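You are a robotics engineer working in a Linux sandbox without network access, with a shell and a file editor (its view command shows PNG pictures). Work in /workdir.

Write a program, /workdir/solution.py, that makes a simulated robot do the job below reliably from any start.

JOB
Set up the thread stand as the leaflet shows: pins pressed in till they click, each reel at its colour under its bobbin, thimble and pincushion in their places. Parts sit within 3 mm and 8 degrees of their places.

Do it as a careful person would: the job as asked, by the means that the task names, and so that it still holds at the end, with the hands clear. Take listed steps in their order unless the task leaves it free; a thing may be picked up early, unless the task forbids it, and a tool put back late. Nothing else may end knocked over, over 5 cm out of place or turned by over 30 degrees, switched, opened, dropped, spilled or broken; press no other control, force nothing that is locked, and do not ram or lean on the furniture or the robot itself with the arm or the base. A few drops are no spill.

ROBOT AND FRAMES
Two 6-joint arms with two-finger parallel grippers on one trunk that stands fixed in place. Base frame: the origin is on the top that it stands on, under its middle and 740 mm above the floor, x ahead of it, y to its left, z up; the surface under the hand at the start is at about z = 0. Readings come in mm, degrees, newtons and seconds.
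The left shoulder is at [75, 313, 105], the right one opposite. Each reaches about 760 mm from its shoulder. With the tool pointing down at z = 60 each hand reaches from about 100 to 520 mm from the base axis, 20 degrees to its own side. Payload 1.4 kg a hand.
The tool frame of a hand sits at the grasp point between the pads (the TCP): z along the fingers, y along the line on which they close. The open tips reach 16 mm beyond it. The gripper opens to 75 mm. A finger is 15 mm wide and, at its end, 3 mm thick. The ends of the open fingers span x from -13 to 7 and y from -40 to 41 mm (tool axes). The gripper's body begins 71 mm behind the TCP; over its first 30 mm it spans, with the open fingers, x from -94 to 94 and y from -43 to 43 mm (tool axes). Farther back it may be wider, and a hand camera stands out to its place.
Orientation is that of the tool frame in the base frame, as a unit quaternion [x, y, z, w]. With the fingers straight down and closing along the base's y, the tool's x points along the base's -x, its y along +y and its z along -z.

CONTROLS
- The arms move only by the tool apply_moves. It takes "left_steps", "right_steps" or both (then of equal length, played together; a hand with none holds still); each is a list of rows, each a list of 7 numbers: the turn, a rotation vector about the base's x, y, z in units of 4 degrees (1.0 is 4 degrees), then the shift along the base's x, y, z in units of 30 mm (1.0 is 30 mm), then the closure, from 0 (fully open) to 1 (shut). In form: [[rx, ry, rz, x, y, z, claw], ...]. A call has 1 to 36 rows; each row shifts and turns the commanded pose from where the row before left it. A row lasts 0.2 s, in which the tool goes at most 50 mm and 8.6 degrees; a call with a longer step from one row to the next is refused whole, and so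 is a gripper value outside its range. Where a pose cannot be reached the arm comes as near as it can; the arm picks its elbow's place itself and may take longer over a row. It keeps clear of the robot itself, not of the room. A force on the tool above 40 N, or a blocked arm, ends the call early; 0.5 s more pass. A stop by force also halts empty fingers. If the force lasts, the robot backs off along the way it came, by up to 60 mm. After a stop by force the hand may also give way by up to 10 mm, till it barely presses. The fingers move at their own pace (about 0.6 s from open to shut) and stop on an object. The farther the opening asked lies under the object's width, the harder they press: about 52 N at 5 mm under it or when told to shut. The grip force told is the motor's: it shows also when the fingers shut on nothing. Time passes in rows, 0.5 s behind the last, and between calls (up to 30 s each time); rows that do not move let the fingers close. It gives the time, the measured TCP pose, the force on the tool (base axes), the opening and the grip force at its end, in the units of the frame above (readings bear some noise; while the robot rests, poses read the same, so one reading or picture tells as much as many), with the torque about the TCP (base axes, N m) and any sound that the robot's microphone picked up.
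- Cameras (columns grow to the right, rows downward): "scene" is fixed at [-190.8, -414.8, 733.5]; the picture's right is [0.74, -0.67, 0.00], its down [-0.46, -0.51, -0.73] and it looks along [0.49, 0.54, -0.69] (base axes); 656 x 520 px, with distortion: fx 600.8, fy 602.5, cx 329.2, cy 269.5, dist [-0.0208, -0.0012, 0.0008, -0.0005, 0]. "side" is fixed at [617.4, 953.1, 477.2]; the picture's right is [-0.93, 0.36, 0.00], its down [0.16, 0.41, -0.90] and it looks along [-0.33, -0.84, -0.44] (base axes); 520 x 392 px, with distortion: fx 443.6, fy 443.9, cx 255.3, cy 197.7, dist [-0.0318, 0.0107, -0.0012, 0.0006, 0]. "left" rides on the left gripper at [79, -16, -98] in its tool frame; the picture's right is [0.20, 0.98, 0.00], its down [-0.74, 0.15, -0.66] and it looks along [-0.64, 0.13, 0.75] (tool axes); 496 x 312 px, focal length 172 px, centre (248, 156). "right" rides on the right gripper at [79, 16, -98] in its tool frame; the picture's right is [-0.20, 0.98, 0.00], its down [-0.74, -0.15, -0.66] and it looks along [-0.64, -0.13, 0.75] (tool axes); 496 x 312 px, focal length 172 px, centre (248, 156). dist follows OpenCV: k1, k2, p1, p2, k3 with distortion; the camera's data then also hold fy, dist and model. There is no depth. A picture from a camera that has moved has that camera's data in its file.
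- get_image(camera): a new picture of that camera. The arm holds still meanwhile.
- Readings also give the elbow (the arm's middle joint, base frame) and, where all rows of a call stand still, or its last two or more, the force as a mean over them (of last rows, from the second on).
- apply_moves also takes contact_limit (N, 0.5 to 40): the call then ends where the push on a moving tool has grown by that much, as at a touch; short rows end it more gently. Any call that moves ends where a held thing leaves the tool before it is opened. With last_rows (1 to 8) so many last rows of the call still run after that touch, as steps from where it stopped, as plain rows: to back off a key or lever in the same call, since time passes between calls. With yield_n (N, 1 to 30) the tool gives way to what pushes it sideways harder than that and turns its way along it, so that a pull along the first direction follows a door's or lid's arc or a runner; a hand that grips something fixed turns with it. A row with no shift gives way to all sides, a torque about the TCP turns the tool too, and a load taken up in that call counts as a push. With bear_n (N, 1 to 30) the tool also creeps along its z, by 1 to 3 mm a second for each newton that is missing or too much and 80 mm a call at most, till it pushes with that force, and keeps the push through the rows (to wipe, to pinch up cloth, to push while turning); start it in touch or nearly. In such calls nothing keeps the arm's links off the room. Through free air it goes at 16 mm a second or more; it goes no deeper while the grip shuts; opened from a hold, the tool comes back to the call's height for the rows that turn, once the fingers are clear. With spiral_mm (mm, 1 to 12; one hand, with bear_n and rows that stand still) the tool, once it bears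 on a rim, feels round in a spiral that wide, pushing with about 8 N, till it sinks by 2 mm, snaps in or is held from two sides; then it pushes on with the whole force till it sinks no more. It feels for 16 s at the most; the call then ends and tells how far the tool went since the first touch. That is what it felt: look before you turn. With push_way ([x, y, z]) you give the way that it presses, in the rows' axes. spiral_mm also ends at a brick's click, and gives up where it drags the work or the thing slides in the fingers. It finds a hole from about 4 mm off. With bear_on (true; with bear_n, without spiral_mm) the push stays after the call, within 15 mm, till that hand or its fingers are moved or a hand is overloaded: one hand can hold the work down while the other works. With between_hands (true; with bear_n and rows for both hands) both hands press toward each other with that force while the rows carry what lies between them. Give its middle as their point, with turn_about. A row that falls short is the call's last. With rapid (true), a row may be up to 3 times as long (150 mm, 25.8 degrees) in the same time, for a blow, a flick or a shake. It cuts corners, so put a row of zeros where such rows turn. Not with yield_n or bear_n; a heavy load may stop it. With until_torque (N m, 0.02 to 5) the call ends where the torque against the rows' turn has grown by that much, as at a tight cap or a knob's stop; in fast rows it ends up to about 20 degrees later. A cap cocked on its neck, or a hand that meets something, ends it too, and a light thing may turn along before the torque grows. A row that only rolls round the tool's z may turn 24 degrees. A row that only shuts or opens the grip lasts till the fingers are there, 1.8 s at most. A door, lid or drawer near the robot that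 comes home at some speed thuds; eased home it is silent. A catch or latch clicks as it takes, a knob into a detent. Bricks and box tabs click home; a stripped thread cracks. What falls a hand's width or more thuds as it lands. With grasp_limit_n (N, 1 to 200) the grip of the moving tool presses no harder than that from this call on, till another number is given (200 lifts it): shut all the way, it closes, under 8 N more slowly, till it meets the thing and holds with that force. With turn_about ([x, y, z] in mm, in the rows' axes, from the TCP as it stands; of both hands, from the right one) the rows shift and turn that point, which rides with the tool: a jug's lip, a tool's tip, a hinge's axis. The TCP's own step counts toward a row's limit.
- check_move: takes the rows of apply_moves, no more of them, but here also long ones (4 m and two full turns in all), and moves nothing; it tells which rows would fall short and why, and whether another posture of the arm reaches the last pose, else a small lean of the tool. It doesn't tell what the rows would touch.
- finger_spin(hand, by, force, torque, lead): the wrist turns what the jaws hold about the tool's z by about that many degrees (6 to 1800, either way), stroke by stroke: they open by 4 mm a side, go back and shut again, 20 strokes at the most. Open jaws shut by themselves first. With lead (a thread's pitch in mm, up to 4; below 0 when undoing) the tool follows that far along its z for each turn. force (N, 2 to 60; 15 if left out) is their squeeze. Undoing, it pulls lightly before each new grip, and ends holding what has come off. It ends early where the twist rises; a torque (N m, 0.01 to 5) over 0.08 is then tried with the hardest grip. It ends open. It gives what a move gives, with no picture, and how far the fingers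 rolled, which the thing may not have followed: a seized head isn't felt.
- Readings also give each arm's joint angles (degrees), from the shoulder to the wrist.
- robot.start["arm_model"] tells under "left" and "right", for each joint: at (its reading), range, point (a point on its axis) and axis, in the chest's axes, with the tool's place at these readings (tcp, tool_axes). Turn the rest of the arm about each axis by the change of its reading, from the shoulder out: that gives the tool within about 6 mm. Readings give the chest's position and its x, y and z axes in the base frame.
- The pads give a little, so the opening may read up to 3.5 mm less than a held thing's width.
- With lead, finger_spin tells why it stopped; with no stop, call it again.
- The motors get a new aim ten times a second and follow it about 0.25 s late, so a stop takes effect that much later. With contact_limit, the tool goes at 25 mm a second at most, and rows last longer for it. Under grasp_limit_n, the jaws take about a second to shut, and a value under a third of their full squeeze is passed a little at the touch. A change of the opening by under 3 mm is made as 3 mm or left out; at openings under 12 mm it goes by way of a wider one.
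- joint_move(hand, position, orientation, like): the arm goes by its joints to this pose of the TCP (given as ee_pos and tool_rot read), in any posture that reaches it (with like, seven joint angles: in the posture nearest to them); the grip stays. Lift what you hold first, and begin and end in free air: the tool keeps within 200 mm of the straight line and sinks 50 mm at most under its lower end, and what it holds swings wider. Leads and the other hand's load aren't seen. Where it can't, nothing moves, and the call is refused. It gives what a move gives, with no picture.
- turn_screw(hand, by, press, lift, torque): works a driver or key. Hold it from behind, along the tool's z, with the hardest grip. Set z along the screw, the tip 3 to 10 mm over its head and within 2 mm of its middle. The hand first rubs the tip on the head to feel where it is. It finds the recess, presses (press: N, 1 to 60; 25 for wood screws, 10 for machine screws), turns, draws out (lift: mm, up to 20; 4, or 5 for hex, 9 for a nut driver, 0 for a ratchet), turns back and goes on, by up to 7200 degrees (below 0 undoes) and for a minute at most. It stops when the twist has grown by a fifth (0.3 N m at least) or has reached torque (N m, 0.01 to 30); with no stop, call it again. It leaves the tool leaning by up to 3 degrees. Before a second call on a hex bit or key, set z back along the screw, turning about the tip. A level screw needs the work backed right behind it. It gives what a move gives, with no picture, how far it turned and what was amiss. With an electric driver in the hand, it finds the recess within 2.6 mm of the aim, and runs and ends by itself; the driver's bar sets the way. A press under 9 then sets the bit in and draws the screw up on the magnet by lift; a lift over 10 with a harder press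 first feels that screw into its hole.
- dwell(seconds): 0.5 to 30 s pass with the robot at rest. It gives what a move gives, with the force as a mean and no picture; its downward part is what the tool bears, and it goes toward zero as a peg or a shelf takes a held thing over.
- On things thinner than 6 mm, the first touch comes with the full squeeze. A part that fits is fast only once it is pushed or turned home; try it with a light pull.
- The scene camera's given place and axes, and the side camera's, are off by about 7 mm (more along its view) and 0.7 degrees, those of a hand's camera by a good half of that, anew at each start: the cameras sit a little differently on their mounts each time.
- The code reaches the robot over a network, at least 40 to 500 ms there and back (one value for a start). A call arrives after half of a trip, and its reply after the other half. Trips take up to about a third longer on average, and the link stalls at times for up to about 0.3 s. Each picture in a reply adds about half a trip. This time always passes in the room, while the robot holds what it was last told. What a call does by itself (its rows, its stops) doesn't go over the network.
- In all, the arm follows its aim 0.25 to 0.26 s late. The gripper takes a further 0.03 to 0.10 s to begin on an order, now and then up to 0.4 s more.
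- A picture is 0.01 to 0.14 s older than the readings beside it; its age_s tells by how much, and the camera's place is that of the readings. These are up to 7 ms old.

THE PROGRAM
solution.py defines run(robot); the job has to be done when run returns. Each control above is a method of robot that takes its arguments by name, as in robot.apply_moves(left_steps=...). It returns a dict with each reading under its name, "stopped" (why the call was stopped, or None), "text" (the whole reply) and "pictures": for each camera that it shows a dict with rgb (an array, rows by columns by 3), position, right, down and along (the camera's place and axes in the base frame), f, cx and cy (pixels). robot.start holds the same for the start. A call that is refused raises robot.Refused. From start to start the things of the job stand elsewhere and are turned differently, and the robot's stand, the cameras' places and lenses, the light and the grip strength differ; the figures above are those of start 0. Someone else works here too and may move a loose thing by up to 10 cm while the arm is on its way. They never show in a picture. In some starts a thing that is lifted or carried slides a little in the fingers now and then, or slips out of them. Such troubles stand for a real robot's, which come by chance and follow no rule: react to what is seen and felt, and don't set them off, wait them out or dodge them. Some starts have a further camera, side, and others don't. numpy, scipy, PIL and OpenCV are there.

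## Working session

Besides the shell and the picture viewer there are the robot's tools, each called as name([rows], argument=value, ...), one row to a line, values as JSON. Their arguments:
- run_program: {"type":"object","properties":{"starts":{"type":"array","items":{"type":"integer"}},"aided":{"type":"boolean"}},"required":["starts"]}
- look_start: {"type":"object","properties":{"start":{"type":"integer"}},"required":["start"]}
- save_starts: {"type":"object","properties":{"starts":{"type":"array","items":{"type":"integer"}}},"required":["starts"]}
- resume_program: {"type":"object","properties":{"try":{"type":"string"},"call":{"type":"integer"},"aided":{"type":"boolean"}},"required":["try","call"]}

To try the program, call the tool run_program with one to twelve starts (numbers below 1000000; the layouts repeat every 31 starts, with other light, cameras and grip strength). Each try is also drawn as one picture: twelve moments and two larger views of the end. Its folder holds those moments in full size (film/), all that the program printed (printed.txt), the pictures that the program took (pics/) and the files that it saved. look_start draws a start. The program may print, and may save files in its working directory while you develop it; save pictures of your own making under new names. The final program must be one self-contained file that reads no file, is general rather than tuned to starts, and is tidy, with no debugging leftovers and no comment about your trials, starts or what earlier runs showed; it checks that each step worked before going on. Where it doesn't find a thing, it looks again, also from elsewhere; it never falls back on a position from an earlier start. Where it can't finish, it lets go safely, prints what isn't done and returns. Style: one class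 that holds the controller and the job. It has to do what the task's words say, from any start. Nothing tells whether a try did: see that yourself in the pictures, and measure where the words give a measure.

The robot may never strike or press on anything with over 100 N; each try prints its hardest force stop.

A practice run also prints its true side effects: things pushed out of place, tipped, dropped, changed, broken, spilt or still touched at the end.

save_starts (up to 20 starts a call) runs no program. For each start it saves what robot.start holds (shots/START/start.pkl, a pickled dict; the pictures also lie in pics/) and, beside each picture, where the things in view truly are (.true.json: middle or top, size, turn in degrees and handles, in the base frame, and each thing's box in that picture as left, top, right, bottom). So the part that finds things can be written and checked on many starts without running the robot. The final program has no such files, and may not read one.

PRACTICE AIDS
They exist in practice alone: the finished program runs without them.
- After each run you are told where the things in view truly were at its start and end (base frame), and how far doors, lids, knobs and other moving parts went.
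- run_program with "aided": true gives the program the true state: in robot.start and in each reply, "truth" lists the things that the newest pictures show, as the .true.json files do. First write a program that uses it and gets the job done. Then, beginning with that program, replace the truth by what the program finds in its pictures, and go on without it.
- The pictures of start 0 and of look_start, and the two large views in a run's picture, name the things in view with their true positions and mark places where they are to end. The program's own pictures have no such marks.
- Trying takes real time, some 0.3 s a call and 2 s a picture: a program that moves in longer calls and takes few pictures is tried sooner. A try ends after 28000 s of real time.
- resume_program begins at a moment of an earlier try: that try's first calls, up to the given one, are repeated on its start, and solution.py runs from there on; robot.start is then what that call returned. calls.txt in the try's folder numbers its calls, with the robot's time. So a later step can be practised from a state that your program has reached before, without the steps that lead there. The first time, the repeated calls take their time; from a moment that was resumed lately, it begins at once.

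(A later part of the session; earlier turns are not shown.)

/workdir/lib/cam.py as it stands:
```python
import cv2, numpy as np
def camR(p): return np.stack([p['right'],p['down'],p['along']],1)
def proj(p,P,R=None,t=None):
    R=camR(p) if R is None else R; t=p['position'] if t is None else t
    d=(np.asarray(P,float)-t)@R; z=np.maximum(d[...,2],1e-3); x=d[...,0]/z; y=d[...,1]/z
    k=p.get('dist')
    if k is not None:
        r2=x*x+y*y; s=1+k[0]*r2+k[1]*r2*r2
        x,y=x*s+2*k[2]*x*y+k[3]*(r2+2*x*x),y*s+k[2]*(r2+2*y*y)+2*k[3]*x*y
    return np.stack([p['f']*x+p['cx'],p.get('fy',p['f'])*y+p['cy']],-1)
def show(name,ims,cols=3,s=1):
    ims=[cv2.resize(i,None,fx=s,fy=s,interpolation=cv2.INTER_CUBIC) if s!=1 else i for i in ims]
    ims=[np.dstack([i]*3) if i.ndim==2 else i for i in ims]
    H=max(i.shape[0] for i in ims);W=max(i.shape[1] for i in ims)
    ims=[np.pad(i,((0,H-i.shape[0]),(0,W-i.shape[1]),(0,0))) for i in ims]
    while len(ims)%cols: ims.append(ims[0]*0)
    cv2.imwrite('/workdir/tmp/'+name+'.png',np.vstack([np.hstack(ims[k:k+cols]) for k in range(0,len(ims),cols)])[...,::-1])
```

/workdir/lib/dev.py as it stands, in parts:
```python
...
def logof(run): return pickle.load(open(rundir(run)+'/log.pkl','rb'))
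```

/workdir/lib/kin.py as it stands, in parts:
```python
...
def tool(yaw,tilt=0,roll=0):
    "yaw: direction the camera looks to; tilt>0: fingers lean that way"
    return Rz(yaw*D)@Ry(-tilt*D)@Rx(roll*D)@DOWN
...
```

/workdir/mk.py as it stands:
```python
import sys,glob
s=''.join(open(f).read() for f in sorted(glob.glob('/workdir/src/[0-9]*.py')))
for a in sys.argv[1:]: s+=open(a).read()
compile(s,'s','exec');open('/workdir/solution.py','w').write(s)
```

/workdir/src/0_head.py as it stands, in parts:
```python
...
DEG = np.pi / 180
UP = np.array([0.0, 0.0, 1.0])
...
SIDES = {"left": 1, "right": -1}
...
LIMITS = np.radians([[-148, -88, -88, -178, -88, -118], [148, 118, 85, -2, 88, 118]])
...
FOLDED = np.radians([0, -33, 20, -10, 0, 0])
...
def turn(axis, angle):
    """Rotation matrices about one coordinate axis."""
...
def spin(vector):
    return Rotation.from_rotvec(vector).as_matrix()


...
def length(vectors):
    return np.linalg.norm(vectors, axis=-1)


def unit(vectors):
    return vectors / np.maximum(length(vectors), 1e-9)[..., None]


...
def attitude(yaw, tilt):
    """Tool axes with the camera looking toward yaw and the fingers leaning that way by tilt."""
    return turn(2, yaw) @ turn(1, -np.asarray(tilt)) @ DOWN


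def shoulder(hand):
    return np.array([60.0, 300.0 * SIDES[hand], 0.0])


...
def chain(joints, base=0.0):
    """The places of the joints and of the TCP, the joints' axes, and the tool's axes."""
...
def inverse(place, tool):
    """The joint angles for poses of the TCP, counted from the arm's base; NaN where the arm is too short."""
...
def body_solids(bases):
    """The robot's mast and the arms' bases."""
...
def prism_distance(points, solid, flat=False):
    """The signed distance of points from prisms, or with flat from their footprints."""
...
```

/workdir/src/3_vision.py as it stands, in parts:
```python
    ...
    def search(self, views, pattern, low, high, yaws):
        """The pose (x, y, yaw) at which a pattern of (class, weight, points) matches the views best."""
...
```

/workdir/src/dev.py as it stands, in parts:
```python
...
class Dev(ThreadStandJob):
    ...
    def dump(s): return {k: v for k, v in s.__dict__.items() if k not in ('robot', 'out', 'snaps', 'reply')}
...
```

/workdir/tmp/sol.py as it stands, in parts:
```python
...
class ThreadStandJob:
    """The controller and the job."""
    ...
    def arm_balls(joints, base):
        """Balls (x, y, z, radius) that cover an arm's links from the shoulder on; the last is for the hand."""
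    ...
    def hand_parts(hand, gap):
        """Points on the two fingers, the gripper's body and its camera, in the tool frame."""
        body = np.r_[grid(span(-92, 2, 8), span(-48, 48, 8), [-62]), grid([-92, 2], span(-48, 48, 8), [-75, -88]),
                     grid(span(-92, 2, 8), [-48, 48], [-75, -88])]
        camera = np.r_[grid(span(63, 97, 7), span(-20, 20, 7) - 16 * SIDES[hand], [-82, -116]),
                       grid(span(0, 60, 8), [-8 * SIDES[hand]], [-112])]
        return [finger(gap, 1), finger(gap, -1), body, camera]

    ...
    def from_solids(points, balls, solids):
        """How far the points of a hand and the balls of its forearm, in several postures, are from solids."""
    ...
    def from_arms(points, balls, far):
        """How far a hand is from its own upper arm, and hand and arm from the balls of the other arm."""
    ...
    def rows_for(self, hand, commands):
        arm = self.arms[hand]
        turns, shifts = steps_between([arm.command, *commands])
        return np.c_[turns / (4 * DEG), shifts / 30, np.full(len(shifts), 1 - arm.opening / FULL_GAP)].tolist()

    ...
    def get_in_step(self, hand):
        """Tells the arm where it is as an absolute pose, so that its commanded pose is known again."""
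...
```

run_program(starts=[31,36,40,44,48,51], aided=true)

```text
start 31: the program ran to its end; ended at 1348 s after 625 calls; force stops 0; side effects: none; picture: runs/016_start31/film.png
truly, at the start (base frame, mm): thread stand middle [313.0, 216.0, 24.0], turned 174.0 degrees; red cotton reel middle [500.0, 475.0, 21.0], turned 40.0 degrees; red wound bobbin middle [24.0, -76.0, 6.0], turned -153.0 degrees; yellow cotton reel middle [248.0, 429.0, 21.0], turned 73.0 degrees; yellow wound bobbin middle [266.0, -85.0, 6.0], turned -110.0 degrees; green cotton reel middle [377.0, 500.0, 21.0], turned 87.0 degrees; green wound bobbin middle [225.0, 85.0, 6.0], turned -89.0 degrees; blue cotton reel middle [322.0, 370.0, 21.0], turned 65.0 degrees; blue wound bobbin middle [242.0, -42.0, 6.0], turned -119.0 degrees; purple cotton reel middle [411.0, 427.0, 21.0], turned 94.0 degrees; purple wound bobbin middle [88.0, 87.0, 6.0], turned 45.0 degrees; pink cotton reel middle [345.0, 582.0, 21.0], turned -160.0 degrees; pink wound bobbin middle [311.0, 87.0, 6.0], turned -68.0 degrees; steel thimble middle [145.0, 373.0, 11.0], turned -79.0 degrees; red pincushion middle [249.0, 493.0, 19.0], turned -66.0 degrees; brass reel pin middle [415.0, 26.0, 48.0], turned -106.0 degrees
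truly, at the end (base frame, mm): thread stand middle [313.0, 216.0, 24.0], turned 174.0 degrees; red cotton reel middle [423.0, 237.0, 47.0], turned 55.0 degrees; red wound bobbin middle [24.0, -76.0, 6.0], turned -153.0 degrees; yellow cotton reel middle [357.0, 244.0, 47.0], turned 102.0 degrees; yellow wound bobbin middle [357.0, 245.0, 74.0], turned -57.0 degrees; green cotton reel middle [292.0, 252.0, 47.0], turned 102.0 degrees; green wound bobbin middle [291.0, 252.0, 74.0], turned -51.0 degrees; blue cotton reel middle [412.0, 164.0, 71.0], turned 27.0 degrees; blue wound bobbin middle [412.0, 164.0, 98.0], turned -81.0 degrees; purple cotton reel middle [349.0, 172.0, 71.0], turned 49.0 degrees; purple wound bobbin middle [349.0, 171.0, 98.0], turned 105.0 degrees; pink cotton reel middle [283.0, 179.0, 71.0], turned 123.0 degrees; pink wound bobbin middle [282.0, 178.0, 98.0], turned -61.0 degrees; steel thimble middle [220.0, 265.0, 35.0], turned -19.0 degrees; red pincushion middle [213.0, 191.0, 57.0], turned -140.0 degrees; brass reel pin middle [422.0, 237.0, 50.0], turned -77.0 degrees
Not done: red bobbin: the robot is in its own way left hand would fall short: row 23, 24 (row 23: the arm would meet the robot's body; short by 12.0 mm and 0.0 degrees; no clear posture reaches the last pose from here)

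start 36: the program ran to its end; ended at 1253 s after 634 calls; force stops 0; side effects: none; picture: runs/016_start36/film.png
truly, at the start (base frame, mm): thread stand middle [364.0, 127.0, 24.0], turned -43.0 degrees; red cotton reel middle [662.0, 195.0, 21.0], turned -28.0 degrees; red wound bobbin middle [-94.0, 15.0, 6.0], turned 125.0 degrees; yellow cotton reel middle [619.0, 282.0, 21.0], turned -14.0 degrees; yellow wound bobbin middle [28.0, -73.0, 6.0], turned 91.0 degrees; green cotton reel middle [706.0, 316.0, 21.0], turned -19.0 degrees; green wound bobbin middle [136.0, 245.0, 6.0], turned 179.0 degrees; blue cotton reel middle [513.0, 217.0, 21.0], turned -101.0 degrees; blue wound bobbin middle [131.0, -38.0, 6.0], turned -152.0 degrees; purple cotton reel middle [601.0, 221.0, 21.0], turned -63.0 degrees; purple wound bobbin middle [175.0, 114.0, 6.0], turned -143.0 degrees; pink cotton reel middle [650.0, 454.0, 21.0], turned 161.0 degrees; pink wound bobbin middle [141.0, 86.0, 6.0], turned -109.0 degrees; steel thimble middle [468.0, 265.0, 11.0], turned 14.0 degrees; red pincushion middle [467.0, 454.0, 19.0], turned -107.0 degrees; brass reel pin middle [296.0, 0.0, 48.0], turned -143.0 degrees
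truly, at the end (base frame, mm): thread stand middle [364.0, 127.0, 24.0], turned -43.0 degrees; red cotton reel middle [265.0, 175.0, 47.0], turned -43.0 degrees; red wound bobbin middle [-94.0, 15.0, 6.0], turned 125.0 degrees; yellow cotton reel middle [312.0, 130.0, 47.0], turned -51.0 degrees; green cotton reel middle [360.0, 85.0, 47.0], turned -50.0 degrees; green wound bobbin middle [360.0, 84.0, 74.0], turned 52.0 degrees; blue cotton reel middle [316.0, 229.0, 71.0], turned -115.0 degrees; blue wound bobbin middle [315.0, 229.0, 98.0], turned -85.0 degrees; purple cotton reel middle [363.0, 184.0, 71.0], turned -78.0 degrees; purple wound bobbin middle [363.0, 184.0, 98.0], turned -106.0 degrees; pink cotton reel middle [411.0, 140.0, 71.0], turned 124.0 degrees; pink wound bobbin middle [411.0, 139.0, 98.0], turned -63.0 degrees; steel thimble middle [409.0, 33.0, 35.0], turned -21.0 degrees; red pincushion middle [459.0, 88.0, 57.0], turned -152.0 degrees; brass reel pin middle [264.0, 175.0, 49.0], turned -120.0 degrees; brass reel pin middle [311.0, 131.0, 50.0], turned -113.0 degrees
Not done: red bobbin: no hand can take it

start 40: the program ran to its end; ended at 1101 s after 557 calls; force stops 0; side effects: none; picture: runs/016_start40/film.png
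truly, at the start (base frame, mm): thread stand middle [229.0, -66.0, 24.0], turned 179.0 degrees; red cotton reel middle [308.0, 74.0, 21.0], turned -59.0 degrees; red wound bobbin middle [111.0, -419.0, 6.0], turned 84.0 degrees; yellow cotton reel middle [337.0, 190.0, 21.0], turned -118.0 degrees; yellow wound bobbin middle [231.0, -464.0, 6.0], turned -56.0 degrees; green cotton reel middle [345.0, 286.0, 21.0], turned -83.0 degrees; green wound bobbin middle [111.0, -232.0, 6.0], turned 1.0 degrees; blue cotton reel middle [153.0, 106.0, 21.0], turned 151.0 degrees; blue wound bobbin middle [232.0, -406.0, 6.0], turned 157.0 degrees; purple cotton reel middle [218.0, 153.0, 21.0], turned 34.0 degrees; purple wound bobbin middle [158.0, -426.0, 6.0], turned -160.0 degrees; pink cotton reel middle [247.0, 280.0, 21.0], turned -80.0 degrees; pink wound bobbin middle [305.0, -190.0, 6.0], turned -113.0 degrees; steel thimble middle [68.0, 66.0, 11.0], turned -150.0 degrees; red pincushion middle [166.0, 224.0, 19.0], turned -78.0 degrees; brass reel pin middle [415.0, -332.0, 48.0], turned -102.0 degrees
truly, at the end (base frame, mm): thread stand middle [229.0, -66.0, 24.0], turned 179.0 degrees; red cotton reel middle [336.0, -35.0, 47.0], turned -65.0 degrees; red wound bobbin middle [334.0, -35.0, 74.0], turned 130.0 degrees; yellow cotton reel middle [271.0, -34.0, 47.0], turned 176.0 degrees; yellow wound bobbin middle [269.0, -34.0, 74.0], turned 43.0 degrees; green cotton reel middle [205.0, -33.0, 47.0], turned -166.0 degrees; green wound bobbin middle [111.0, -232.0, 6.0], turned 1.0 degrees; blue cotton reel middle [333.0, -109.0, 71.0], turned 113.0 degrees; blue wound bobbin middle [333.0, -108.0, 98.0], turned -138.0 degrees; purple cotton reel middle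 [268.0, -106.0, 71.0], turned 9.0 degrees; purple wound bobbin middle [269.0, -107.0, 98.0], turned -40.0 degrees; pink cotton reel middle [205.0, -105.0, 71.0], turned -165.0 degrees; pink wound bobbin middle [204.0, -105.0, 98.0], turned -69.0 degrees; steel thimble middle [133.0, -25.0, 35.0], turned 180.0 degrees; red pincushion middle [131.0, -101.0, 57.0], turned -78.0 degrees; brass reel pin middle [335.0, -35.0, 50.0], turned -50.0 degrees
Not done: green bobbin: the robot is in its own way right hand would fall short: row 22, 23 (row 22: the arm would meet the robot's body; short by 27.0 mm and 2.0 degrees; no clear posture reaches the last pose from here)

start 44: the program ran to its end; ended at 1065 s after 565 calls; force stops 0; side effects: none; picture: runs/016_start44/film.png
truly, at the start (base frame, mm): thread stand middle [276.0, 126.0, 24.0], turned 82.0 degrees; red cotton reel middle [369.0, 416.0, 21.0], turned -74.0 degrees; red wound bobbin middle [93.0, -127.0, 6.0], turned -11.0 degrees; yellow cotton reel middle [347.0, 365.0, 21.0], turned -168.0 degrees; yellow wound bobbin middle [144.0, -224.0, 6.0], turned -159.0 degrees; green cotton reel middle [456.0, 503.0, 21.0], turned 169.0 degrees; green wound bobbin middle [101.0, 38.0, 6.0], turned -56.0 degrees; blue cotton reel middle [146.0, 271.0, 21.0], turned 93.0 degrees; blue wound bobbin middle [249.0, -130.0, 6.0], turned -111.0 degrees; purple cotton reel middle [455.0, 294.0, 21.0], turned -13.0 degrees; purple wound bobbin middle [87.0, -14.0, 6.0], turned 29.0 degrees; pink cotton reel middle [381.0, 496.0, 21.0], turned -174.0 degrees; pink wound bobbin middle [249.0, -75.0, 6.0], turned -112.0 degrees; steel thimble middle [274.0, 374.0, 11.0], turned -141.0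 degrees; red pincushion middle [167.0, 431.0, 19.0], turned -99.0 degrees; brass reel pin middle [348.0, -77.0, 48.0], turned -80.0 degrees
truly, at the end (base frame, mm): thread stand middle [276.0, 126.0, 24.0], turned 82.0 degrees; red cotton reel middle [295.0, 18.0, 47.0], turned -142.0 degrees; red wound bobbin middle [293.0, 17.0, 74.0], turned 26.0 degrees; yellow cotton reel middle [304.0, 82.0, 47.0], turned 132.0 degrees; yellow wound bobbin middle [303.0, 83.0, 74.0], turned 138.0 degrees; green cotton reel middle [312.0, 146.0, 47.0], turned 110.0 degrees; green wound bobbin middle [312.0, 146.0, 74.0], turned -58.0 degrees; blue cotton reel middle [146.0, 271.0, 21.0], turned 93.0 degrees; blue wound bobbin middle [221.0, 27.0, 56.0], turned -97.0 degrees; purple cotton reel middle [231.0, 91.0, 71.0], turned -65.0 degrees; purple wound bobbin middle [231.0, 90.0, 98.0], turned -69.0 degrees; pink cotton reel middle [240.0, 155.0, 71.0], turned 118.0 degrees; pink wound bobbin middle [240.0, 155.0, 98.0], turned -91.0 degrees; steel thimble middle [328.0, 217.0, 35.0], turned -179.0 degrees; red pincushion middle [254.0, 227.0, 57.0], turned 155.0 degrees; brass reel pin middle [294.0, 17.0, 50.0], turned -78.0 degrees
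Not done: blue reel: no hand can take it

start 48: the program ran to its end; ended at 1067 s after 586 calls; force stops 0; side effects: none; picture: runs/016_start48/film.png
truly, at the start (base frame, mm): thread stand middle [258.0, -180.0, 24.0], turned 91.0 degrees; red cotton reel middle [441.0, 141.0, 21.0], turned -3.0 degrees; red wound bobbin middle [102.0, -631.0, 6.0], turned -58.0 degrees; yellow cotton reel middle [348.0, 64.0, 21.0], turned -86.0 degrees; yellow wound bobbin middle [282.0, -598.0, 6.0], turned -42.0 degrees; green cotton reel middle [513.0, 179.0, 21.0], turned 30.0 degrees; green wound bobbin middle [108.0, -365.0, 6.0], turned 134.0 degrees; blue cotton reel middle [256.0, 0.0, 21.0], turned 5.0 degrees; blue wound bobbin middle [150.0, -422.0, 6.0], turned -61.0 degrees; purple cotton reel middle [459.0, -148.0, 21.0], turned -161.0 degrees; purple wound bobbin middle [196.0, -430.0, 6.0], turned 67.0 degrees; pink cotton reel middle [227.0, 135.0, 21.0], turned 167.0 degrees; pink wound bobbin middle [274.0, -391.0, 6.0], turned 80.0 degrees; steel thimble middle [98.0, -101.0, 11.0], turned 154.0 degrees; red pincushion middle [115.0, 82.0, 19.0], turned -78.0 degrees; brass reel pin middle [384.0, -333.0, 48.0], turned -96.0 degrees
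truly, at the end (base frame, mm): thread stand middle [258.0, -180.0, 24.0], turned 91.0 degrees; red cotton reel middle [294.0, -284.0, 47.0], turned -74.0 degrees; red wound bobbin middle [293.0, -284.0, 74.0], turned 25.0 degrees; yellow cotton reel middle [291.0, -219.0, 47.0], turned -126.0 degrees; yellow wound bobbin middle [292.0, -220.0, 74.0], turned 25.0 degrees; green cotton reel middle [291.0, -153.0, 47.0], turned -1.0 degrees; green wound bobbin middle [108.0, -365.0, 6.0], turned 134.0 degrees; blue cotton reel middle [218.0, -285.0, 71.0], turned -39.0 degrees; blue wound bobbin middle [219.0, -285.0, 98.0], turned 30.0 degrees; purple cotton reel middle [218.0, -220.0, 71.0], turned -162.0 degrees; purple wound bobbin middle [219.0, -220.0, 98.0], turned 135.0 degrees; pink cotton reel middle [216.0, -155.0, 71.0], turned 137.0 degrees; pink wound bobbin middle [217.0, -155.0, 98.0], turned 144.0 degrees; red pincushion middle [219.0, -83.0, 57.0], turned -109.0 degrees; brass reel pin middle [293.0, -284.0, 50.0], turned -88.0 degrees; brass reel pin middle [292.0, -219.0, 50.0], turned -65.0 degrees
Not done: green bobbin: the robot is in its own way right hand would fall short: row 19, 20 (row 19: the arm would meet the robot's body; short by 21.0 mm and 1.0 degrees; no clear posture reaches the last pose from here)

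start 51: the program ran to its end; ended at 1015 s after 547 calls; force stops 0; side effects: ts bobbin red is still touched; picture: runs/016_start51/film.png
truly, at the start (base frame, mm): thread stand middle [268.0, 199.0, 24.0], turned 174.0 degrees; red cotton reel middle [282.0, 445.0, 21.0], turned -30.0 degrees; red wound bobbin middle [-11.0, -83.0, 6.0], turned 128.0 degrees; yellow cotton reel middle [357.0, 567.0, 21.0], turned 112.0 degrees; yellow wound bobbin middle [217.0, -110.0, 6.0], turned 19.0 degrees; green cotton reel middle [417.0, 596.0, 21.0], turned 144.0 degrees; green wound bobbin middle [-16.0, 72.0, 6.0], turned 15.0 degrees; blue cotton reel middle [331.0, 371.0, 21.0], turned -60.0 degrees; blue wound bobbin middle [119.0, 84.0, 6.0], turned 2.0 degrees; purple cotton reel middle [394.0, 354.0, 21.0], turned 121.0 degrees; purple wound bobbin middle [43.0, 124.0, 6.0], turned 180.0 degrees; pink cotton reel middle [209.0, 668.0, 21.0], turned -102.0 degrees; pink wound bobbin middle [258.0, 7.0, 6.0], turned -110.0 degrees; steel thimble middle [121.0, 365.0, 11.0], turned 73.0 degrees; red pincushion middle [59.0, 538.0, 19.0], turned -114.0 degrees; brass reel pin middle [365.0, 24.0, 48.0], turned -95.0 degrees
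truly, at the end (base frame, mm): thread stand middle [262.0, 200.0, 24.0], turned 173.0 degrees; red cotton reel middle [370.0, 219.0, 47.0], turned -25.0 degrees; red wound bobbin middle [48.0, -96.0, 104.0], turned 142.0 degrees; yellow cotton reel middle [306.0, 228.0, 47.0], turned 110.0 degrees; yellow wound bobbin middle [217.0, -110.0, 6.0], turned 19.0 degrees; green cotton reel middle [242.0, 236.0, 47.0], turned 141.0 degrees; green wound bobbin middle [-16.0, 72.0, 6.0], turned 15.0 degrees; blue cotton reel middle [361.0, 147.0, 71.0], turned -105.0 degrees; blue wound bobbin middle [119.0, 84.0, 6.0], turned 2.0 degrees; purple cotton reel middle [297.0, 155.0, 71.0], turned 82.0 degrees; purple wound bobbin middle [43.0, 124.0, 6.0], turned 180.0 degrees; pink cotton reel middle [261.0, 144.0, 69.0], turned 148.0 degrees; pink wound bobbin middle [258.0, 7.0, 6.0], turned -110.0 degrees; steel thimble middle [121.0, 365.0, 11.0], turned 73.0 degrees; red pincushion middle [59.0, 538.0, 19.0], turned -114.0 degrees; brass reel pin middle [370.0, 220.0, 50.0], turned -67.0 degrees
Not done: red bobbin: the right arm fell short
```

```bash
cd /workdir; for s in 31 36 40 44 48 51; do echo "== $s"; grep -n "TROUBLE\|MORE\|slid\|real" runs/016_start$s/notes.txt | cut -c1-260 | head -24; done
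```

```text
== 31
173:#408 TROUBLE the robot is in its own way left hand would fall short: row 19, 20 (row 19: the arm would meet the robot's body; short by 12.0 mm and 1.0 degrees; no clear posture reaches the last pose from here; it  None snap
175:#409 TROUBLE the robot is in its own way left hand would fall short: row 21, 22 (row 21: the arm would meet the robot's body; short by 17.0 mm and 0.0 degrees; no clear posture reaches the last pose from here; it  None snap
177:#410 TROUBLE the robot is in its own way left hand would fall short: row 19, 20 (row 19: the arm would meet the robot's body; short by 12.0 mm and 1.0 degrees; no clear posture reaches the last pose from here; it  None snap
179:#411 TROUBLE the robot is in its own way left hand would fall short: row 21, 22 (row 21: the arm would meet the robot's body; short by 17.0 mm and 0.0 degrees; no clear posture reaches the last pose from here; it  None snap
181:#412 TROUBLE the robot is in its own way left hand would fall short: row 23, 24 (row 23: the arm would meet the robot's body; short by 10.0 mm and 0.0 degrees; no clear posture reaches the last pose from here) None snap
183:#413 TROUBLE the robot is in its own way left hand would fall short: row 25, 26 (row 25: the arm would meet the robot's body; short by 19.0 mm and 1.0 degrees; no clear posture reaches the last pose from here) None snap
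185:#414 TROUBLE the robot is in its own way left hand would fall short: row 19, 20 (row 19: the arm would meet the robot's body; short by 12.0 mm and 1.0 degrees; no clear posture reaches the last pose from here; it  None snap
187:#415 TROUBLE the robot is in its own way left hand would fall short: row 23, 24 (row 23: the arm would meet the robot's body; short by 12.0 mm and 0.0 degrees; no clear posture reaches the last pose from here) None snap
284:#600 TROUBLE the robot is in its own way left hand would fall short: row 20 (row 20: the arm would meet the robot's body; short by 6.0 mm and 0.0 degrees; no clear posture reaches the last pose from here; it does  None snap
298:#625 real 814.07 cpu 111.76 MB 227
== 36
180:#416 TROUBLE no hand can take it None snap
181:#416 TROUBLE no hand can take it None snap
182:#416 TROUBLE no hand can take it None snap
183:#416 TROUBLE no hand can take it None snap
184:#416 TROUBLE no hand can take it None snap
185:#416 TROUBLE no hand can take it None snap
186:#416 TROUBLE no hand can take it None snap
188:#416 TROUBLE the left arm finds no clear way None snap
190:#416 TROUBLE the left arm finds no clear way None snap
303:#634 real 853.04 cpu 177.91 MB 215
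== 40
195:#431 TROUBLE the robot is in its own way right hand would fall short: row 17, 18 (row 17: the arm would meet the robot's body; short by 22.0 mm and 1.0 degrees; no clear posture reaches the last pose from here) None snap
197:#432 TROUBLE the robot is in its own way right hand would fall short: row 19, 20 (row 19: the arm would meet the robot's body; short by 17.0 mm and 1.0 degrees; another posture of the arm reaches the last pose) None snap
199:#433 TROUBLE the robot is in its own way right hand would fall short: row 18, 19 (row 18: the arm would meet the robot's body; short by 23.0 mm and 1.0 degrees; no clear posture reaches the last pose from here) None snap
201:#434 TROUBLE the robot is in its own way right hand would fall short: row 22, 23 (row 22: the arm would meet the robot's body; short by 20.0 mm and 1.0 degrees; no clear posture reaches the last pose from here; it None snap
203:#435 TROUBLE the robot is in its own way right hand would fall short: row 16, 17 (row 16: the arm would meet the robot's body; short by 22.0 mm and 1.0 degrees; no clear posture reaches the last pose from here) None snap
205:#436 TROUBLE the robot is in its own way right hand would fall short: row 24, 25 (row 24: the arm would meet the robot's body; short by 19.0 mm and 1.0 degrees; no clear posture reaches the last pose from here; it None snap
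207:#437 TROUBLE the robot is in its own way right hand would fall short: row 17, 18 (row 17: the arm would meet the robot's body; short by 23.0 mm and 1.0 degrees; no clear posture reaches the last pose from here) None snap
209:#438 TROUBLE the robot is in its own way right hand would fall short: row 22, 23 (row 22: the arm would meet the robot's body; short by 27.0 mm and 2.0 degrees; no clear posture reaches the last pose from here) None snap
275:#557 real 704.69 cpu 103.97 MB 211
== 44
123:#285 TROUBLE no hand can take it None snap
124:#285 TROUBLE no hand can take it None snap
125:#285 TROUBLE no hand can take it None snap
126:#285 TROUBLE no hand can take it None snap
127:#285 TROUBLE no hand can take it None snap
128:#285 TROUBLE no hand can take it None snap
129:#285 TROUBLE no hand can take it None snap
130:#285 TROUBLE no hand can take it None snap
215:#448 TROUBLE the left arm fell short None snap
217:#451 TROUBLE the robot is in its own way left hand would fall short: row 5, 6, 7, 8, 9, 10, 11, 12, 13, 15, 16 (row 5: the arm would meet the robot's body; short by 2.0 mm and 5.0 degrees; another posture of the a None snap
270:#565 real 689.79 cpu 113.49 MB 224
== 48
194:#432 TROUBLE the robot is in its own way right hand would fall short: row 22, 23 (row 22: the arm would meet the robot's body; short by 16.0 mm and 1.0 degrees; no clear posture reaches the last pose from here) None snap
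196:#433 TROUBLE the robot is in its own way right hand would fall short: row 19, 20 (row 19: the arm would meet the robot's body; short by 21.0 mm and 1.0 degrees; no clear posture reaches the last pose from here) None snap
198:#434 TROUBLE the robot is in its own way right hand would fall short: row 15, 16, 17 (row 15: the arm would meet the robot's body; short by 9.0 mm and 3.0 degrees; no clear posture reaches the last pose from here) None snap
200:#435 TROUBLE the robot is in its own way right hand would fall short: row 24, 25 (row 24: the arm would meet the robot's body; short by 14.0 mm and 1.0 degrees; no clear posture reaches the last pose from here) None snap
202:#436 TROUBLE the robot is in its own way right hand would fall short: row 18, 19 (row 18: the arm would meet the robot's body; short by 20.0 mm and 1.0 degrees; no clear posture reaches the last pose from here) None snap
204:#437 TROUBLE the robot is in its own way right hand would fall short: row 27, 28 (row 27: the arm would meet the robot's body; short by 25.0 mm and 1.0 degrees; no clear posture reaches the last pose from here) None snap
206:#438 TROUBLE the robot is in its own way right hand would fall short: row 15, 16, 17 (row 15: the arm would meet the robot's body; short by 9.0 mm and 3.0 degrees; no clear posture reaches the last pose from here) None snap
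208:#439 TROUBLE the robot is in its own way right hand would fall short: row 19, 20 (row 19: the arm would meet the robot's body; short by 21.0 mm and 1.0 degrees; no clear posture reaches the last pose from here) None snap
240:#510 TROUBLE the right arm was stopped stopped in row 9 (right hand): the held thing left the tool; the commanded pose is now the measured one snap
282:#586 real 686.53 cpu 97.09 MB 225
== 51
216:#521 TROUBLE the right arm finds no clear way None snap
218:#522 TROUBLE the robot is in its own way left hand would fall short: row 30, 31 (row 30: the arm would meet the robot's body; short by 19.0 mm and 1.0 degrees; no clear posture reaches the last pose from here) None snap
220:#523 TROUBLE the robot is in its own way left hand would fall short: row 28, 29 (row 28: the arm would meet the robot's body; short by 9.0 mm and 1.0 degrees; no clear posture reaches the last pose from here) None snap
227:#538 TROUBLE the right arm fell short None snap
229:#540 TROUBLE the right arm fell short None snap
231:#542 TROUBLE the right arm fell short None snap
233:#544 TROUBLE the right arm fell short None snap
235:#546 TROUBLE the right arm fell short None snap
236:#547 real 743.87 cpu 110.70 MB 225
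```

```bash
cd /workdir && cat > tmp/g1.py <<'E'
import sys,re;sys.path[:0]=['/workdir/lib']
from dev import *
def parts_dist(hand,place,tool,gap,far):
    q=inverse(place-shoulder(hand),tool);P=[place+p@tool.T for p in ThreadStandJob.hand_parts(hand,gap)];B=ThreadStandJob.arm_balls(q,shoulder(hand))
    so=body_solids(map(shoulder,SIDES));names=['foot','cap','neck']+['tube']*(len(so)-7)+['plateL','colL','plateR','colR'];out=[]
    for pn,p in zip(('f+','f-','body','cam'),P):
        for sn,s in zip(names,so): out.append((prism_distance(p,s).min(),pn,sn))
        for k in range(7): out.append(((length(p-B[k,:3])-B[k,3]).min(),pn,'upper%d'%k))
    for k in range(7,15):
        for sn,s in zip(names,so): out.append((prism_distance(B[k,:3],s)-B[k,3],'ball%d'%k,sn))
        if k>=11:
            for j in range(4): out.append((length(B[k,:3]-B[j,:3])-B[k,3]-B[j,3],'ball%d'%k,'upper%d'%j))
    out.sort();seen=[];res=[]
    for d,a,b in out:
        if (a,b) not in seen: seen.append((a,b));res.append('%s/%s %.0f'%(a,b,d))
    return (q/DEG).round(),res[:4]
if __name__=='__main__':
  for run in sys.argv[1:]:
    log,st=logof(run);cmd={};print(run);done=set()
    for n,name,k,r in log:
        if name=='joint_move': cmd[k['hand']]=[np.array(k['position']),Rotation.from_quat(k['orientation']).as_matrix()]
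        for h in SIDES:
            rows=k.get(h+'_steps')
            if rows is None: continue
            p,R=cmd[h];poses=[(p,R)]
            for row in np.array(rows): p=p+row[3:6]*30;R=spin(row[:3]*4*DEG)@R;poses.append((p,R))
            if name=='apply_moves':
                cmd[h]=[p,R]
                if 'out of reach' in r['text']: print('  ',n,'APPLY',re.findall(r'[^\n]*out of reach[^\n]*',r['text'])[0][:230],*parts_dist(h,p,R,75*(1-rows[-1][6]),None))
            elif 'fall short' in r['text']:
                i,d=re.search(r'\(row (\d+):.*?short by ([\d.]+)',r['text']).groups();i=int(i);d=float(d)
                stop=poses[i][0]-unit(poses[i][0]-poses[i-1][0])*d;key=tuple(poses[-1][0].round())
                if key in done: continue
                done.add(key);print('  ',n,h,i,len(rows),d,stop.round(),'z',poses[i][1][:,2].round(2),*parts_dist(h,stop,poses[i][1],75*(1-rows[-1][6]),None))
E
python tmp/g1.py 016_31 016_40 016_44 016_48 016_51 | cut -c1-330
```

```text
016_31
   408 left 19 20 12.0 [ 28. -69.  52.] z [ 0.04  0.1  -0.99] [-97.  39. -19. -14.   1. -15.] ['f-/foot 4', 'f-/cap 9', 'cam/tube 13', 'f-/neck 18']
   409 left 21 22 17.0 [ 20. -71.  58.] z [-0.17  0.1  -0.98] [-86.  34. -12. -16. -10.  56.] ['f+/foot 1', 'f+/cap 7', 'cam/tube 9', 'f+/neck 19']
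   412 left 23 24 10.0 [ 19. -75.  56.] z [-0.6  0.  -0.8] [-76.  33.   2. -24. -36.  73.] ['f+/foot 4', 'f+/cap 7', 'f+/neck 17', 'body/neck 28']
   413 left 25 26 19.0 [ 26. -73.  58.] z [-0.73 -0.08 -0.68] [-81.  24.   5. -27. -47. -93.] ['f-/foot 5', 'f-/cap 8', 'f-/neck 11', 'f-/tube 19']
   415 left 23 24 12.0 [ 19. -75.  58.] z [-0.52  0.07 -0.85] [-78.  35.  -5. -19. -30.  68.] ['f+/foot 4', 'f+/cap 7', 'f+/neck 19', 'body/neck 32']
   600 left 20 20 6.0 [142. 364.  19.] z [-0.01 -0.03 -1.  ] [ 52. -25.  59. -32.  -1.  32.] ['body/upper0 8', 'cam/upper0 8', 'f+/upper0 9', 'f+/plateL 23']
016_40
   431 right 17 18 22.0 [ 115. -234.   74.] z [-0.53 -0.14 -0.83] [ 29.   0.  41.  -9.   8. -12.] ['f-/upper0 4', 'cam/upper2 6', 'cam/upper3 16', 'f-/colR 21']
   432 right 19 20 17.0 [ 113. -233.   72.] z [-0.62  0.08 -0.78] [ 15.   2.  45. -10.  13. -18.] ['f-/upper0 -2', 'body/upper0 15', 'f-/colR 18', 'f-/upper1 24']
   433 right 18 19 23.0 [ 115. -235.   75.] z [-0.51 -0.21 -0.83] [34.  1. 40. -8.  6. -8.] ['cam/upper2 -3', 'f-/upper0 6', 'cam/upper3 10', 'cam/upper1 18']
   434 right 22 23 20.0 [ 114. -232.   74.] z [-0.6   0.16 -0.78] [ 10.  -0.  46. -10.  15. -20.] ['f-/upper0 -5', 'body/upper0 9', 'f-/upper1 20', 'f-/colR 20']
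   435 right 16 17 22.0 [ 116. -234.   74.] z [-0.51 -0.21 -0.83] [33.  1. 40. -9.  6. -9.] ['cam/upper2 -1', 'f-/upper0 7', 'cam/upper3 12', 'cam/upper1 19']
016_44
   448 APPLY left hand out of reach, approached as far as the arm can: row 3 (row 3: the arm would meet the robot's body; short by 5.0 mm and 0.0 degrees) [-82.  29.   3. -25.  -5.  29.] ['cam/tube -0', 'f-/foot 3', 'f-/cap 12', 'cam/neck 16']
   451 left 5 16 2.0 [ 67. -19.  81.] z [-0.1   0.05 -0.99] [-80.  20.   2. -18.  -5.  49.] ['cam/tube -7', 'f-/cap 14', 'f-/foot 23', 'f+/cap 25']
016_48
   432 right 22 23 16.0 [ 126. -358.   67.] z [ 0.1   0.57 -0.82] [-77.  -1.  45. -12.  13. -19.] ['f-/upper0 0', 'body/upper0 15', 'f-/colR 21', 'cam/upper2 26']
   433 right 19 20 21.0 [ 123. -357.   73.] z [-0.19  0.55 -0.82] [-60.   3.  40.  -9.   7.  -8.] ['cam/upper2 -2', 'f-/upper0 6', 'cam/upper3 11', 'cam/upper1 19']
   434 right 15 17 9.0 [ 125. -363.   80.] z [-0.43  0.36 -0.83] [-41.   4.  37.  -7.  -1.   4.] ['cam/upper2 -5', 'cam/upper3 7', 'f+/upper0 14', 'f-/upper0 19']
   435 right 24 25 14.0 [ 128. -359.   68.] z [ 0.26  0.59 -0.76] [-87.   1.  47. -11.  17. -22.] ['f-/upper0 -4', 'body/upper0 4', 'f-/upper1 21', 'body/upper1 23']
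   437 right 27 28 25.0 [ 128. -360.   78.] z [ 0.32  0.56 -0.76] [-91.  -2.  47.  -9.  18. -25.] ['f-/upper0 -5', 'body/upper0 2', 'f-/upper1 14', 'body/upper1 15']
   439 right 19 20 21.0 [ 123. -356.   72.] z [-0.04  0.51 -0.86] [-68.  -4.  44. -11.   9. -15.] ['f-/upper0 1', 'cam/upper2 12', 'f-/colR 19', 'cam/upper3 21']
016_51
   522 left 30 31 19.0 [-22. -64.  63.] z [-0.09  0.17 -0.98] [-95.  39. -21.  -9.  -6.  48.] ['f+/cap -1', 'f+/foot 3', 'cam/tube 6', 'f+/neck 7']
   523 left 28 29 9.0 [-25. -70.  63.] z [-0.53  0.2  -0.82] [-85.  40. -12. -11. -31.  66.] ['f+/foot 1', 'f+/cap 5', 'f+/neck 6', 'body/neck 17']
   538 APPLY right hand out of reach, approached as far as the arm can: row 29 (row 29: the arm would meet the robot's body; short by 6.0 mm and 2.0 degrees) [107. -12.  22. -17. -37. -38.] ['body/tube 39', 'ball13/tube 42', 'ball12/tube 46', 'ball14/tube 52']
   540 APPLY right hand out of reach, approached as far as the arm can: row 5 (row 5: the arm would meet the robot's body; short by 3.0 mm and 0.0 degrees) [ 84.   3.  -4. -13. -28. -18.] ['ball12/tube 101', 'body/tube 105', 'cam/tube 106', 'cam/upper5 106']
   542 APPLY right hand out of reach, approached as far as the arm can: row 12 (row 12: the arm would meet the robot's body; short by 3.0 mm and 1.0 degrees) [ 82.   1.  -8. -12.  -9. -11.] ['cam/upper6 96', 'cam/upper5 98', 'body/tube 99', 'cam/tube 110']
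   544 APPLY right hand out of reach, approached as far as the arm can: row 1 (row 1: the arm would meet the robot's body; short by 6.0 mm and 0.0 degrees) [ 76.   7. -13. -24. -39. -33.] ['cam/tube 107', 'cam/neck 140', 'ball12/tube 146', 'ball10/tube 163']
   546 APPLY right hand out of reach, approached as far as the arm can: row 1 (row 1: the arm would meet the robot's body; short by 6.0 mm and 0.0 degrees) [ 90.  -3.  -6. -25. -29. -20.] ['cam/tube 77', 'ball12/tube 91', 'ball13/tube 97', 'body/tube 98']
```

```bash
cd /workdir && cat > tmp/x_guard.py <<'E'

def guard_distance(hand, place, tool, gap):
    q = inverse(place - shoulder(hand), tool)
    if not np.isfinite(q).all() or (q < LIMITS[0] + 2 * DEG).any() or (q > LIMITS[1] - 2 * DEG).any() or q[2] < -60 * DEG: return None, q
    w = chain(q)[0][4]
    if w[0] * np.cos(q[0]) + w[1] * np.sin(q[0]) < 50: return None, q
    P = (place + np.concatenate(ThreadStandJob.hand_parts(hand, gap)) @ tool.T)[None]
    B = ThreadStandJob.arm_balls(q[None], shoulder(hand))
    return min(ThreadStandJob.from_solids(P, B, body_solids(map(shoulder, SIDES)))[0],
               ThreadStandJob.from_arms(P, B, np.array([[0, 0, -900., 1]]))[0]), q
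def main(s):
    hand = 'left' if s.robot.start['left_ee_pos'][1] > 400 else 'right'
    rng = np.random.default_rng(int(hand == 'left')); s.get_in_step(hand); arm = s.arms[hand]; out = []; t0 = time.time()
    while len(out) < 420 and time.time() - t0 < 800:
        mast = len(out) % 2; c = np.zeros(3) if mast else shoulder(hand)
        a = rng.uniform(-np.pi, np.pi); d = np.array([np.cos(a), np.sin(a), 0])
        tool = attitude(rng.uniform(0, 2 * np.pi), rng.uniform(-60, 70) * DEG) @ turn(0, rng.normal(0, 15) * DEG)
        gap = rng.choice([0., 37., 45.]); z = rng.uniform(12, 40) if rng.random() < .7 else rng.uniform(40, 150)
        ok = False
        for r in np.arange(330, 30, -6.):
            D, q = guard_distance(hand, c + d * r + z * UP, tool, gap)
            if D is not None and D < 4: ok = True; break
        if not ok or r > 200: continue
        line = [c + d * (r + k) + z * UP for k in np.arange(54, -15, -3.)]
        Ds = [guard_distance(hand, p, tool, gap) for p in line]
        if any(D is None for D, _ in Ds) or Ds[0][0] < 25: continue
        q0 = Ds[0][1]; high = inverse(line[0] + 70 * UP + 20 * d - shoulder(hand), tool)
        if not np.isfinite(high).all(): continue
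        high = np.clip(high, LIMITS[0] + 2 * DEG, LIMITS[1] - 2 * DEG)
        fold = np.r_[high[0], FOLDED[1:4], high[4:]]
        path = [*np.linspace(arm.command, fold, 6)[1:], *np.linspace(fold, high, 6)[1:], (high + q0) / 2, *[q for _, q in Ds]]
        arm.opening = gap
        try: text = s.robot.check_move(**{hand + '_steps': s.rows_for(hand, path)})['text']
        except s.robot.Refused as e: text = 'refused ' + str(e)
        out.append((hand, mast, tool, gap, line, len(path) - len(line), text))
    pickle.dump(out, open('guard.pkl', 'wb')); print(len(out), time.time() - t0)
Dev.main = main
E
python mk.py src/dev.py tmp/x_guard.py
```

```text
(no output)
```

run_program(starts=[0,1], aided=true)

```text
start 0: the program ran to its end; ended at 218 s after 421 calls; force stops 0; side effects: none; picture: runs/017_start0/film.png
truly, at the start (base frame, mm): thread stand middle [313.0, 216.0, 24.0], turned 174.0 degrees; red cotton reel middle [500.0, 475.0, 21.0], turned 40.0 degrees; red wound bobbin middle [24.0, -76.0, 6.0], turned -153.0 degrees; yellow cotton reel middle [248.0, 429.0, 21.0], turned 73.0 degrees; yellow wound bobbin middle [266.0, -85.0, 6.0], turned -110.0 degrees; green cotton reel middle [377.0, 500.0, 21.0], turned 87.0 degrees; green wound bobbin middle [225.0, 85.0, 6.0], turned -89.0 degrees; blue cotton reel middle [322.0, 370.0, 21.0], turned 65.0 degrees; blue wound bobbin middle [242.0, -42.0, 6.0], turned -119.0 degrees; purple cotton reel middle [411.0, 427.0, 21.0], turned 94.0 degrees; purple wound bobbin middle [88.0, 87.0, 6.0], turned 45.0 degrees; pink cotton reel middle [345.0, 582.0, 21.0], turned -160.0 degrees; pink wound bobbin middle [311.0, 87.0, 6.0], turned -68.0 degrees; steel thimble middle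 [145.0, 373.0, 11.0], turned -79.0 degrees; red pincushion middle [249.0, 493.0, 19.0], turned -66.0 degrees; brass reel pin middle [415.0, 26.0, 48.0], turned -106.0 degrees
truly, at the end (base frame, mm): thread stand middle [313.0, 216.0, 24.0], turned 174.0 degrees; red cotton reel middle [500.0, 475.0, 21.0], turned 40.0 degrees; red wound bobbin middle [24.0, -76.0, 6.0], turned -153.0 degrees; yellow cotton reel middle [248.0, 429.0, 21.0], turned 73.0 degrees; yellow wound bobbin middle [266.0, -85.0, 6.0], turned -110.0 degrees; green cotton reel middle [377.0, 500.0, 21.0], turned 87.0 degrees; green wound bobbin middle [225.0, 85.0, 6.0], turned -89.0 degrees; blue cotton reel middle [322.0, 370.0, 21.0], turned 65.0 degrees; blue wound bobbin middle [242.0, -42.0, 6.0], turned -119.0 degrees; purple cotton reel middle [411.0, 427.0, 21.0], turned 94.0 degrees; purple wound bobbin middle [88.0, 87.0, 6.0], turned 45.0 degrees; pink cotton reel middle [345.0, 582.0, 21.0], turned -160.0 degrees; pink wound bobbin middle [311.0, 87.0, 6.0], turned -68.0 degrees; steel thimble middle [145.0, 373.0, 11.0], turned -79.0 degrees; red pincushion middle [249.0, 493.0, 19.0], turned -66.0 degrees; brass reel pin middle [415.0, 26.0, 48.0], turned -106.0 degrees
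420 278.3790907859802

start 1: the program ran to its end; ended at 184 s after 421 calls; force stops 0; side effects: none; picture: runs/017_start1/film.png
truly, at the start (base frame, mm): thread stand middle [260.0, 124.0, 24.0], turned 17.0 degrees; red cotton reel middle [447.0, 253.0, 21.0], turned 3.0 degrees; red wound bobbin middle [221.0, -119.0, 6.0], turned -11.0 degrees; yellow cotton reel middle [391.0, 400.0, 21.0], turned -130.0 degrees; yellow wound bobbin middle [305.0, -241.0, 6.0], turned 171.0 degrees; green cotton reel middle [294.0, 431.0, 21.0], turned -147.0 degrees; green wound bobbin middle [195.0, -72.0, 6.0], turned 151.0 degrees; blue cotton reel middle [272.0, 329.0, 21.0], turned -104.0 degrees; blue wound bobbin middle [282.0, -168.0, 6.0], turned 140.0 degrees; purple cotton reel middle [384.0, 336.0, 21.0], turned 144.0 degrees; purple wound bobbin middle [110.0, -55.0, 6.0], turned -1.0 degrees; pink cotton reel middle [234.0, 550.0, 21.0], turned 18.0 degrees; pink wound bobbin middle [370.0, -17.0, 6.0], turned 14.0 degrees; steel thimble middle [309.0, 276.0, 11.0], turned 60.0 degrees; red pincushion middle [197.0, 406.0, 19.0], turned -88.0 degrees; brass reel pin middle [371.0, -135.0, 48.0], turned -58.0 degrees
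truly, at the end (base frame, mm): thread stand middle [260.0, 124.0, 24.0], turned 17.0 degrees; red cotton reel middle [447.0, 253.0, 21.0], turned 3.0 degrees; red wound bobbin middle [221.0, -119.0, 6.0], turned -11.0 degrees; yellow cotton reel middle [391.0, 400.0, 21.0], turned -130.0 degrees; yellow wound bobbin middle [305.0, -241.0, 6.0], turned 171.0 degrees; green cotton reel middle [294.0, 431.0, 21.0], turned -147.0 degrees; green wound bobbin middle [195.0, -72.0, 6.0], turned 151.0 degrees; blue cotton reel middle [272.0, 329.0, 21.0], turned -104.0 degrees; blue wound bobbin middle [282.0, -168.0, 6.0], turned 140.0 degrees; purple cotton reel middle [384.0, 336.0, 21.0], turned 144.0 degrees; purple wound bobbin middle [110.0, -55.0, 6.0], turned -1.0 degrees; pink cotton reel middle [234.0, 550.0, 21.0], turned 18.0 degrees; pink wound bobbin middle [370.0, -17.0, 6.0], turned 14.0 degrees; steel thimble middle [309.0, 276.0, 11.0], turned 60.0 degrees; red pincushion middle [197.0, 406.0, 19.0], turned -88.0 degrees; brass reel pin middle [371.0, -135.0, 48.0], turned -58.0 degrees
420 264.04851031303406
```

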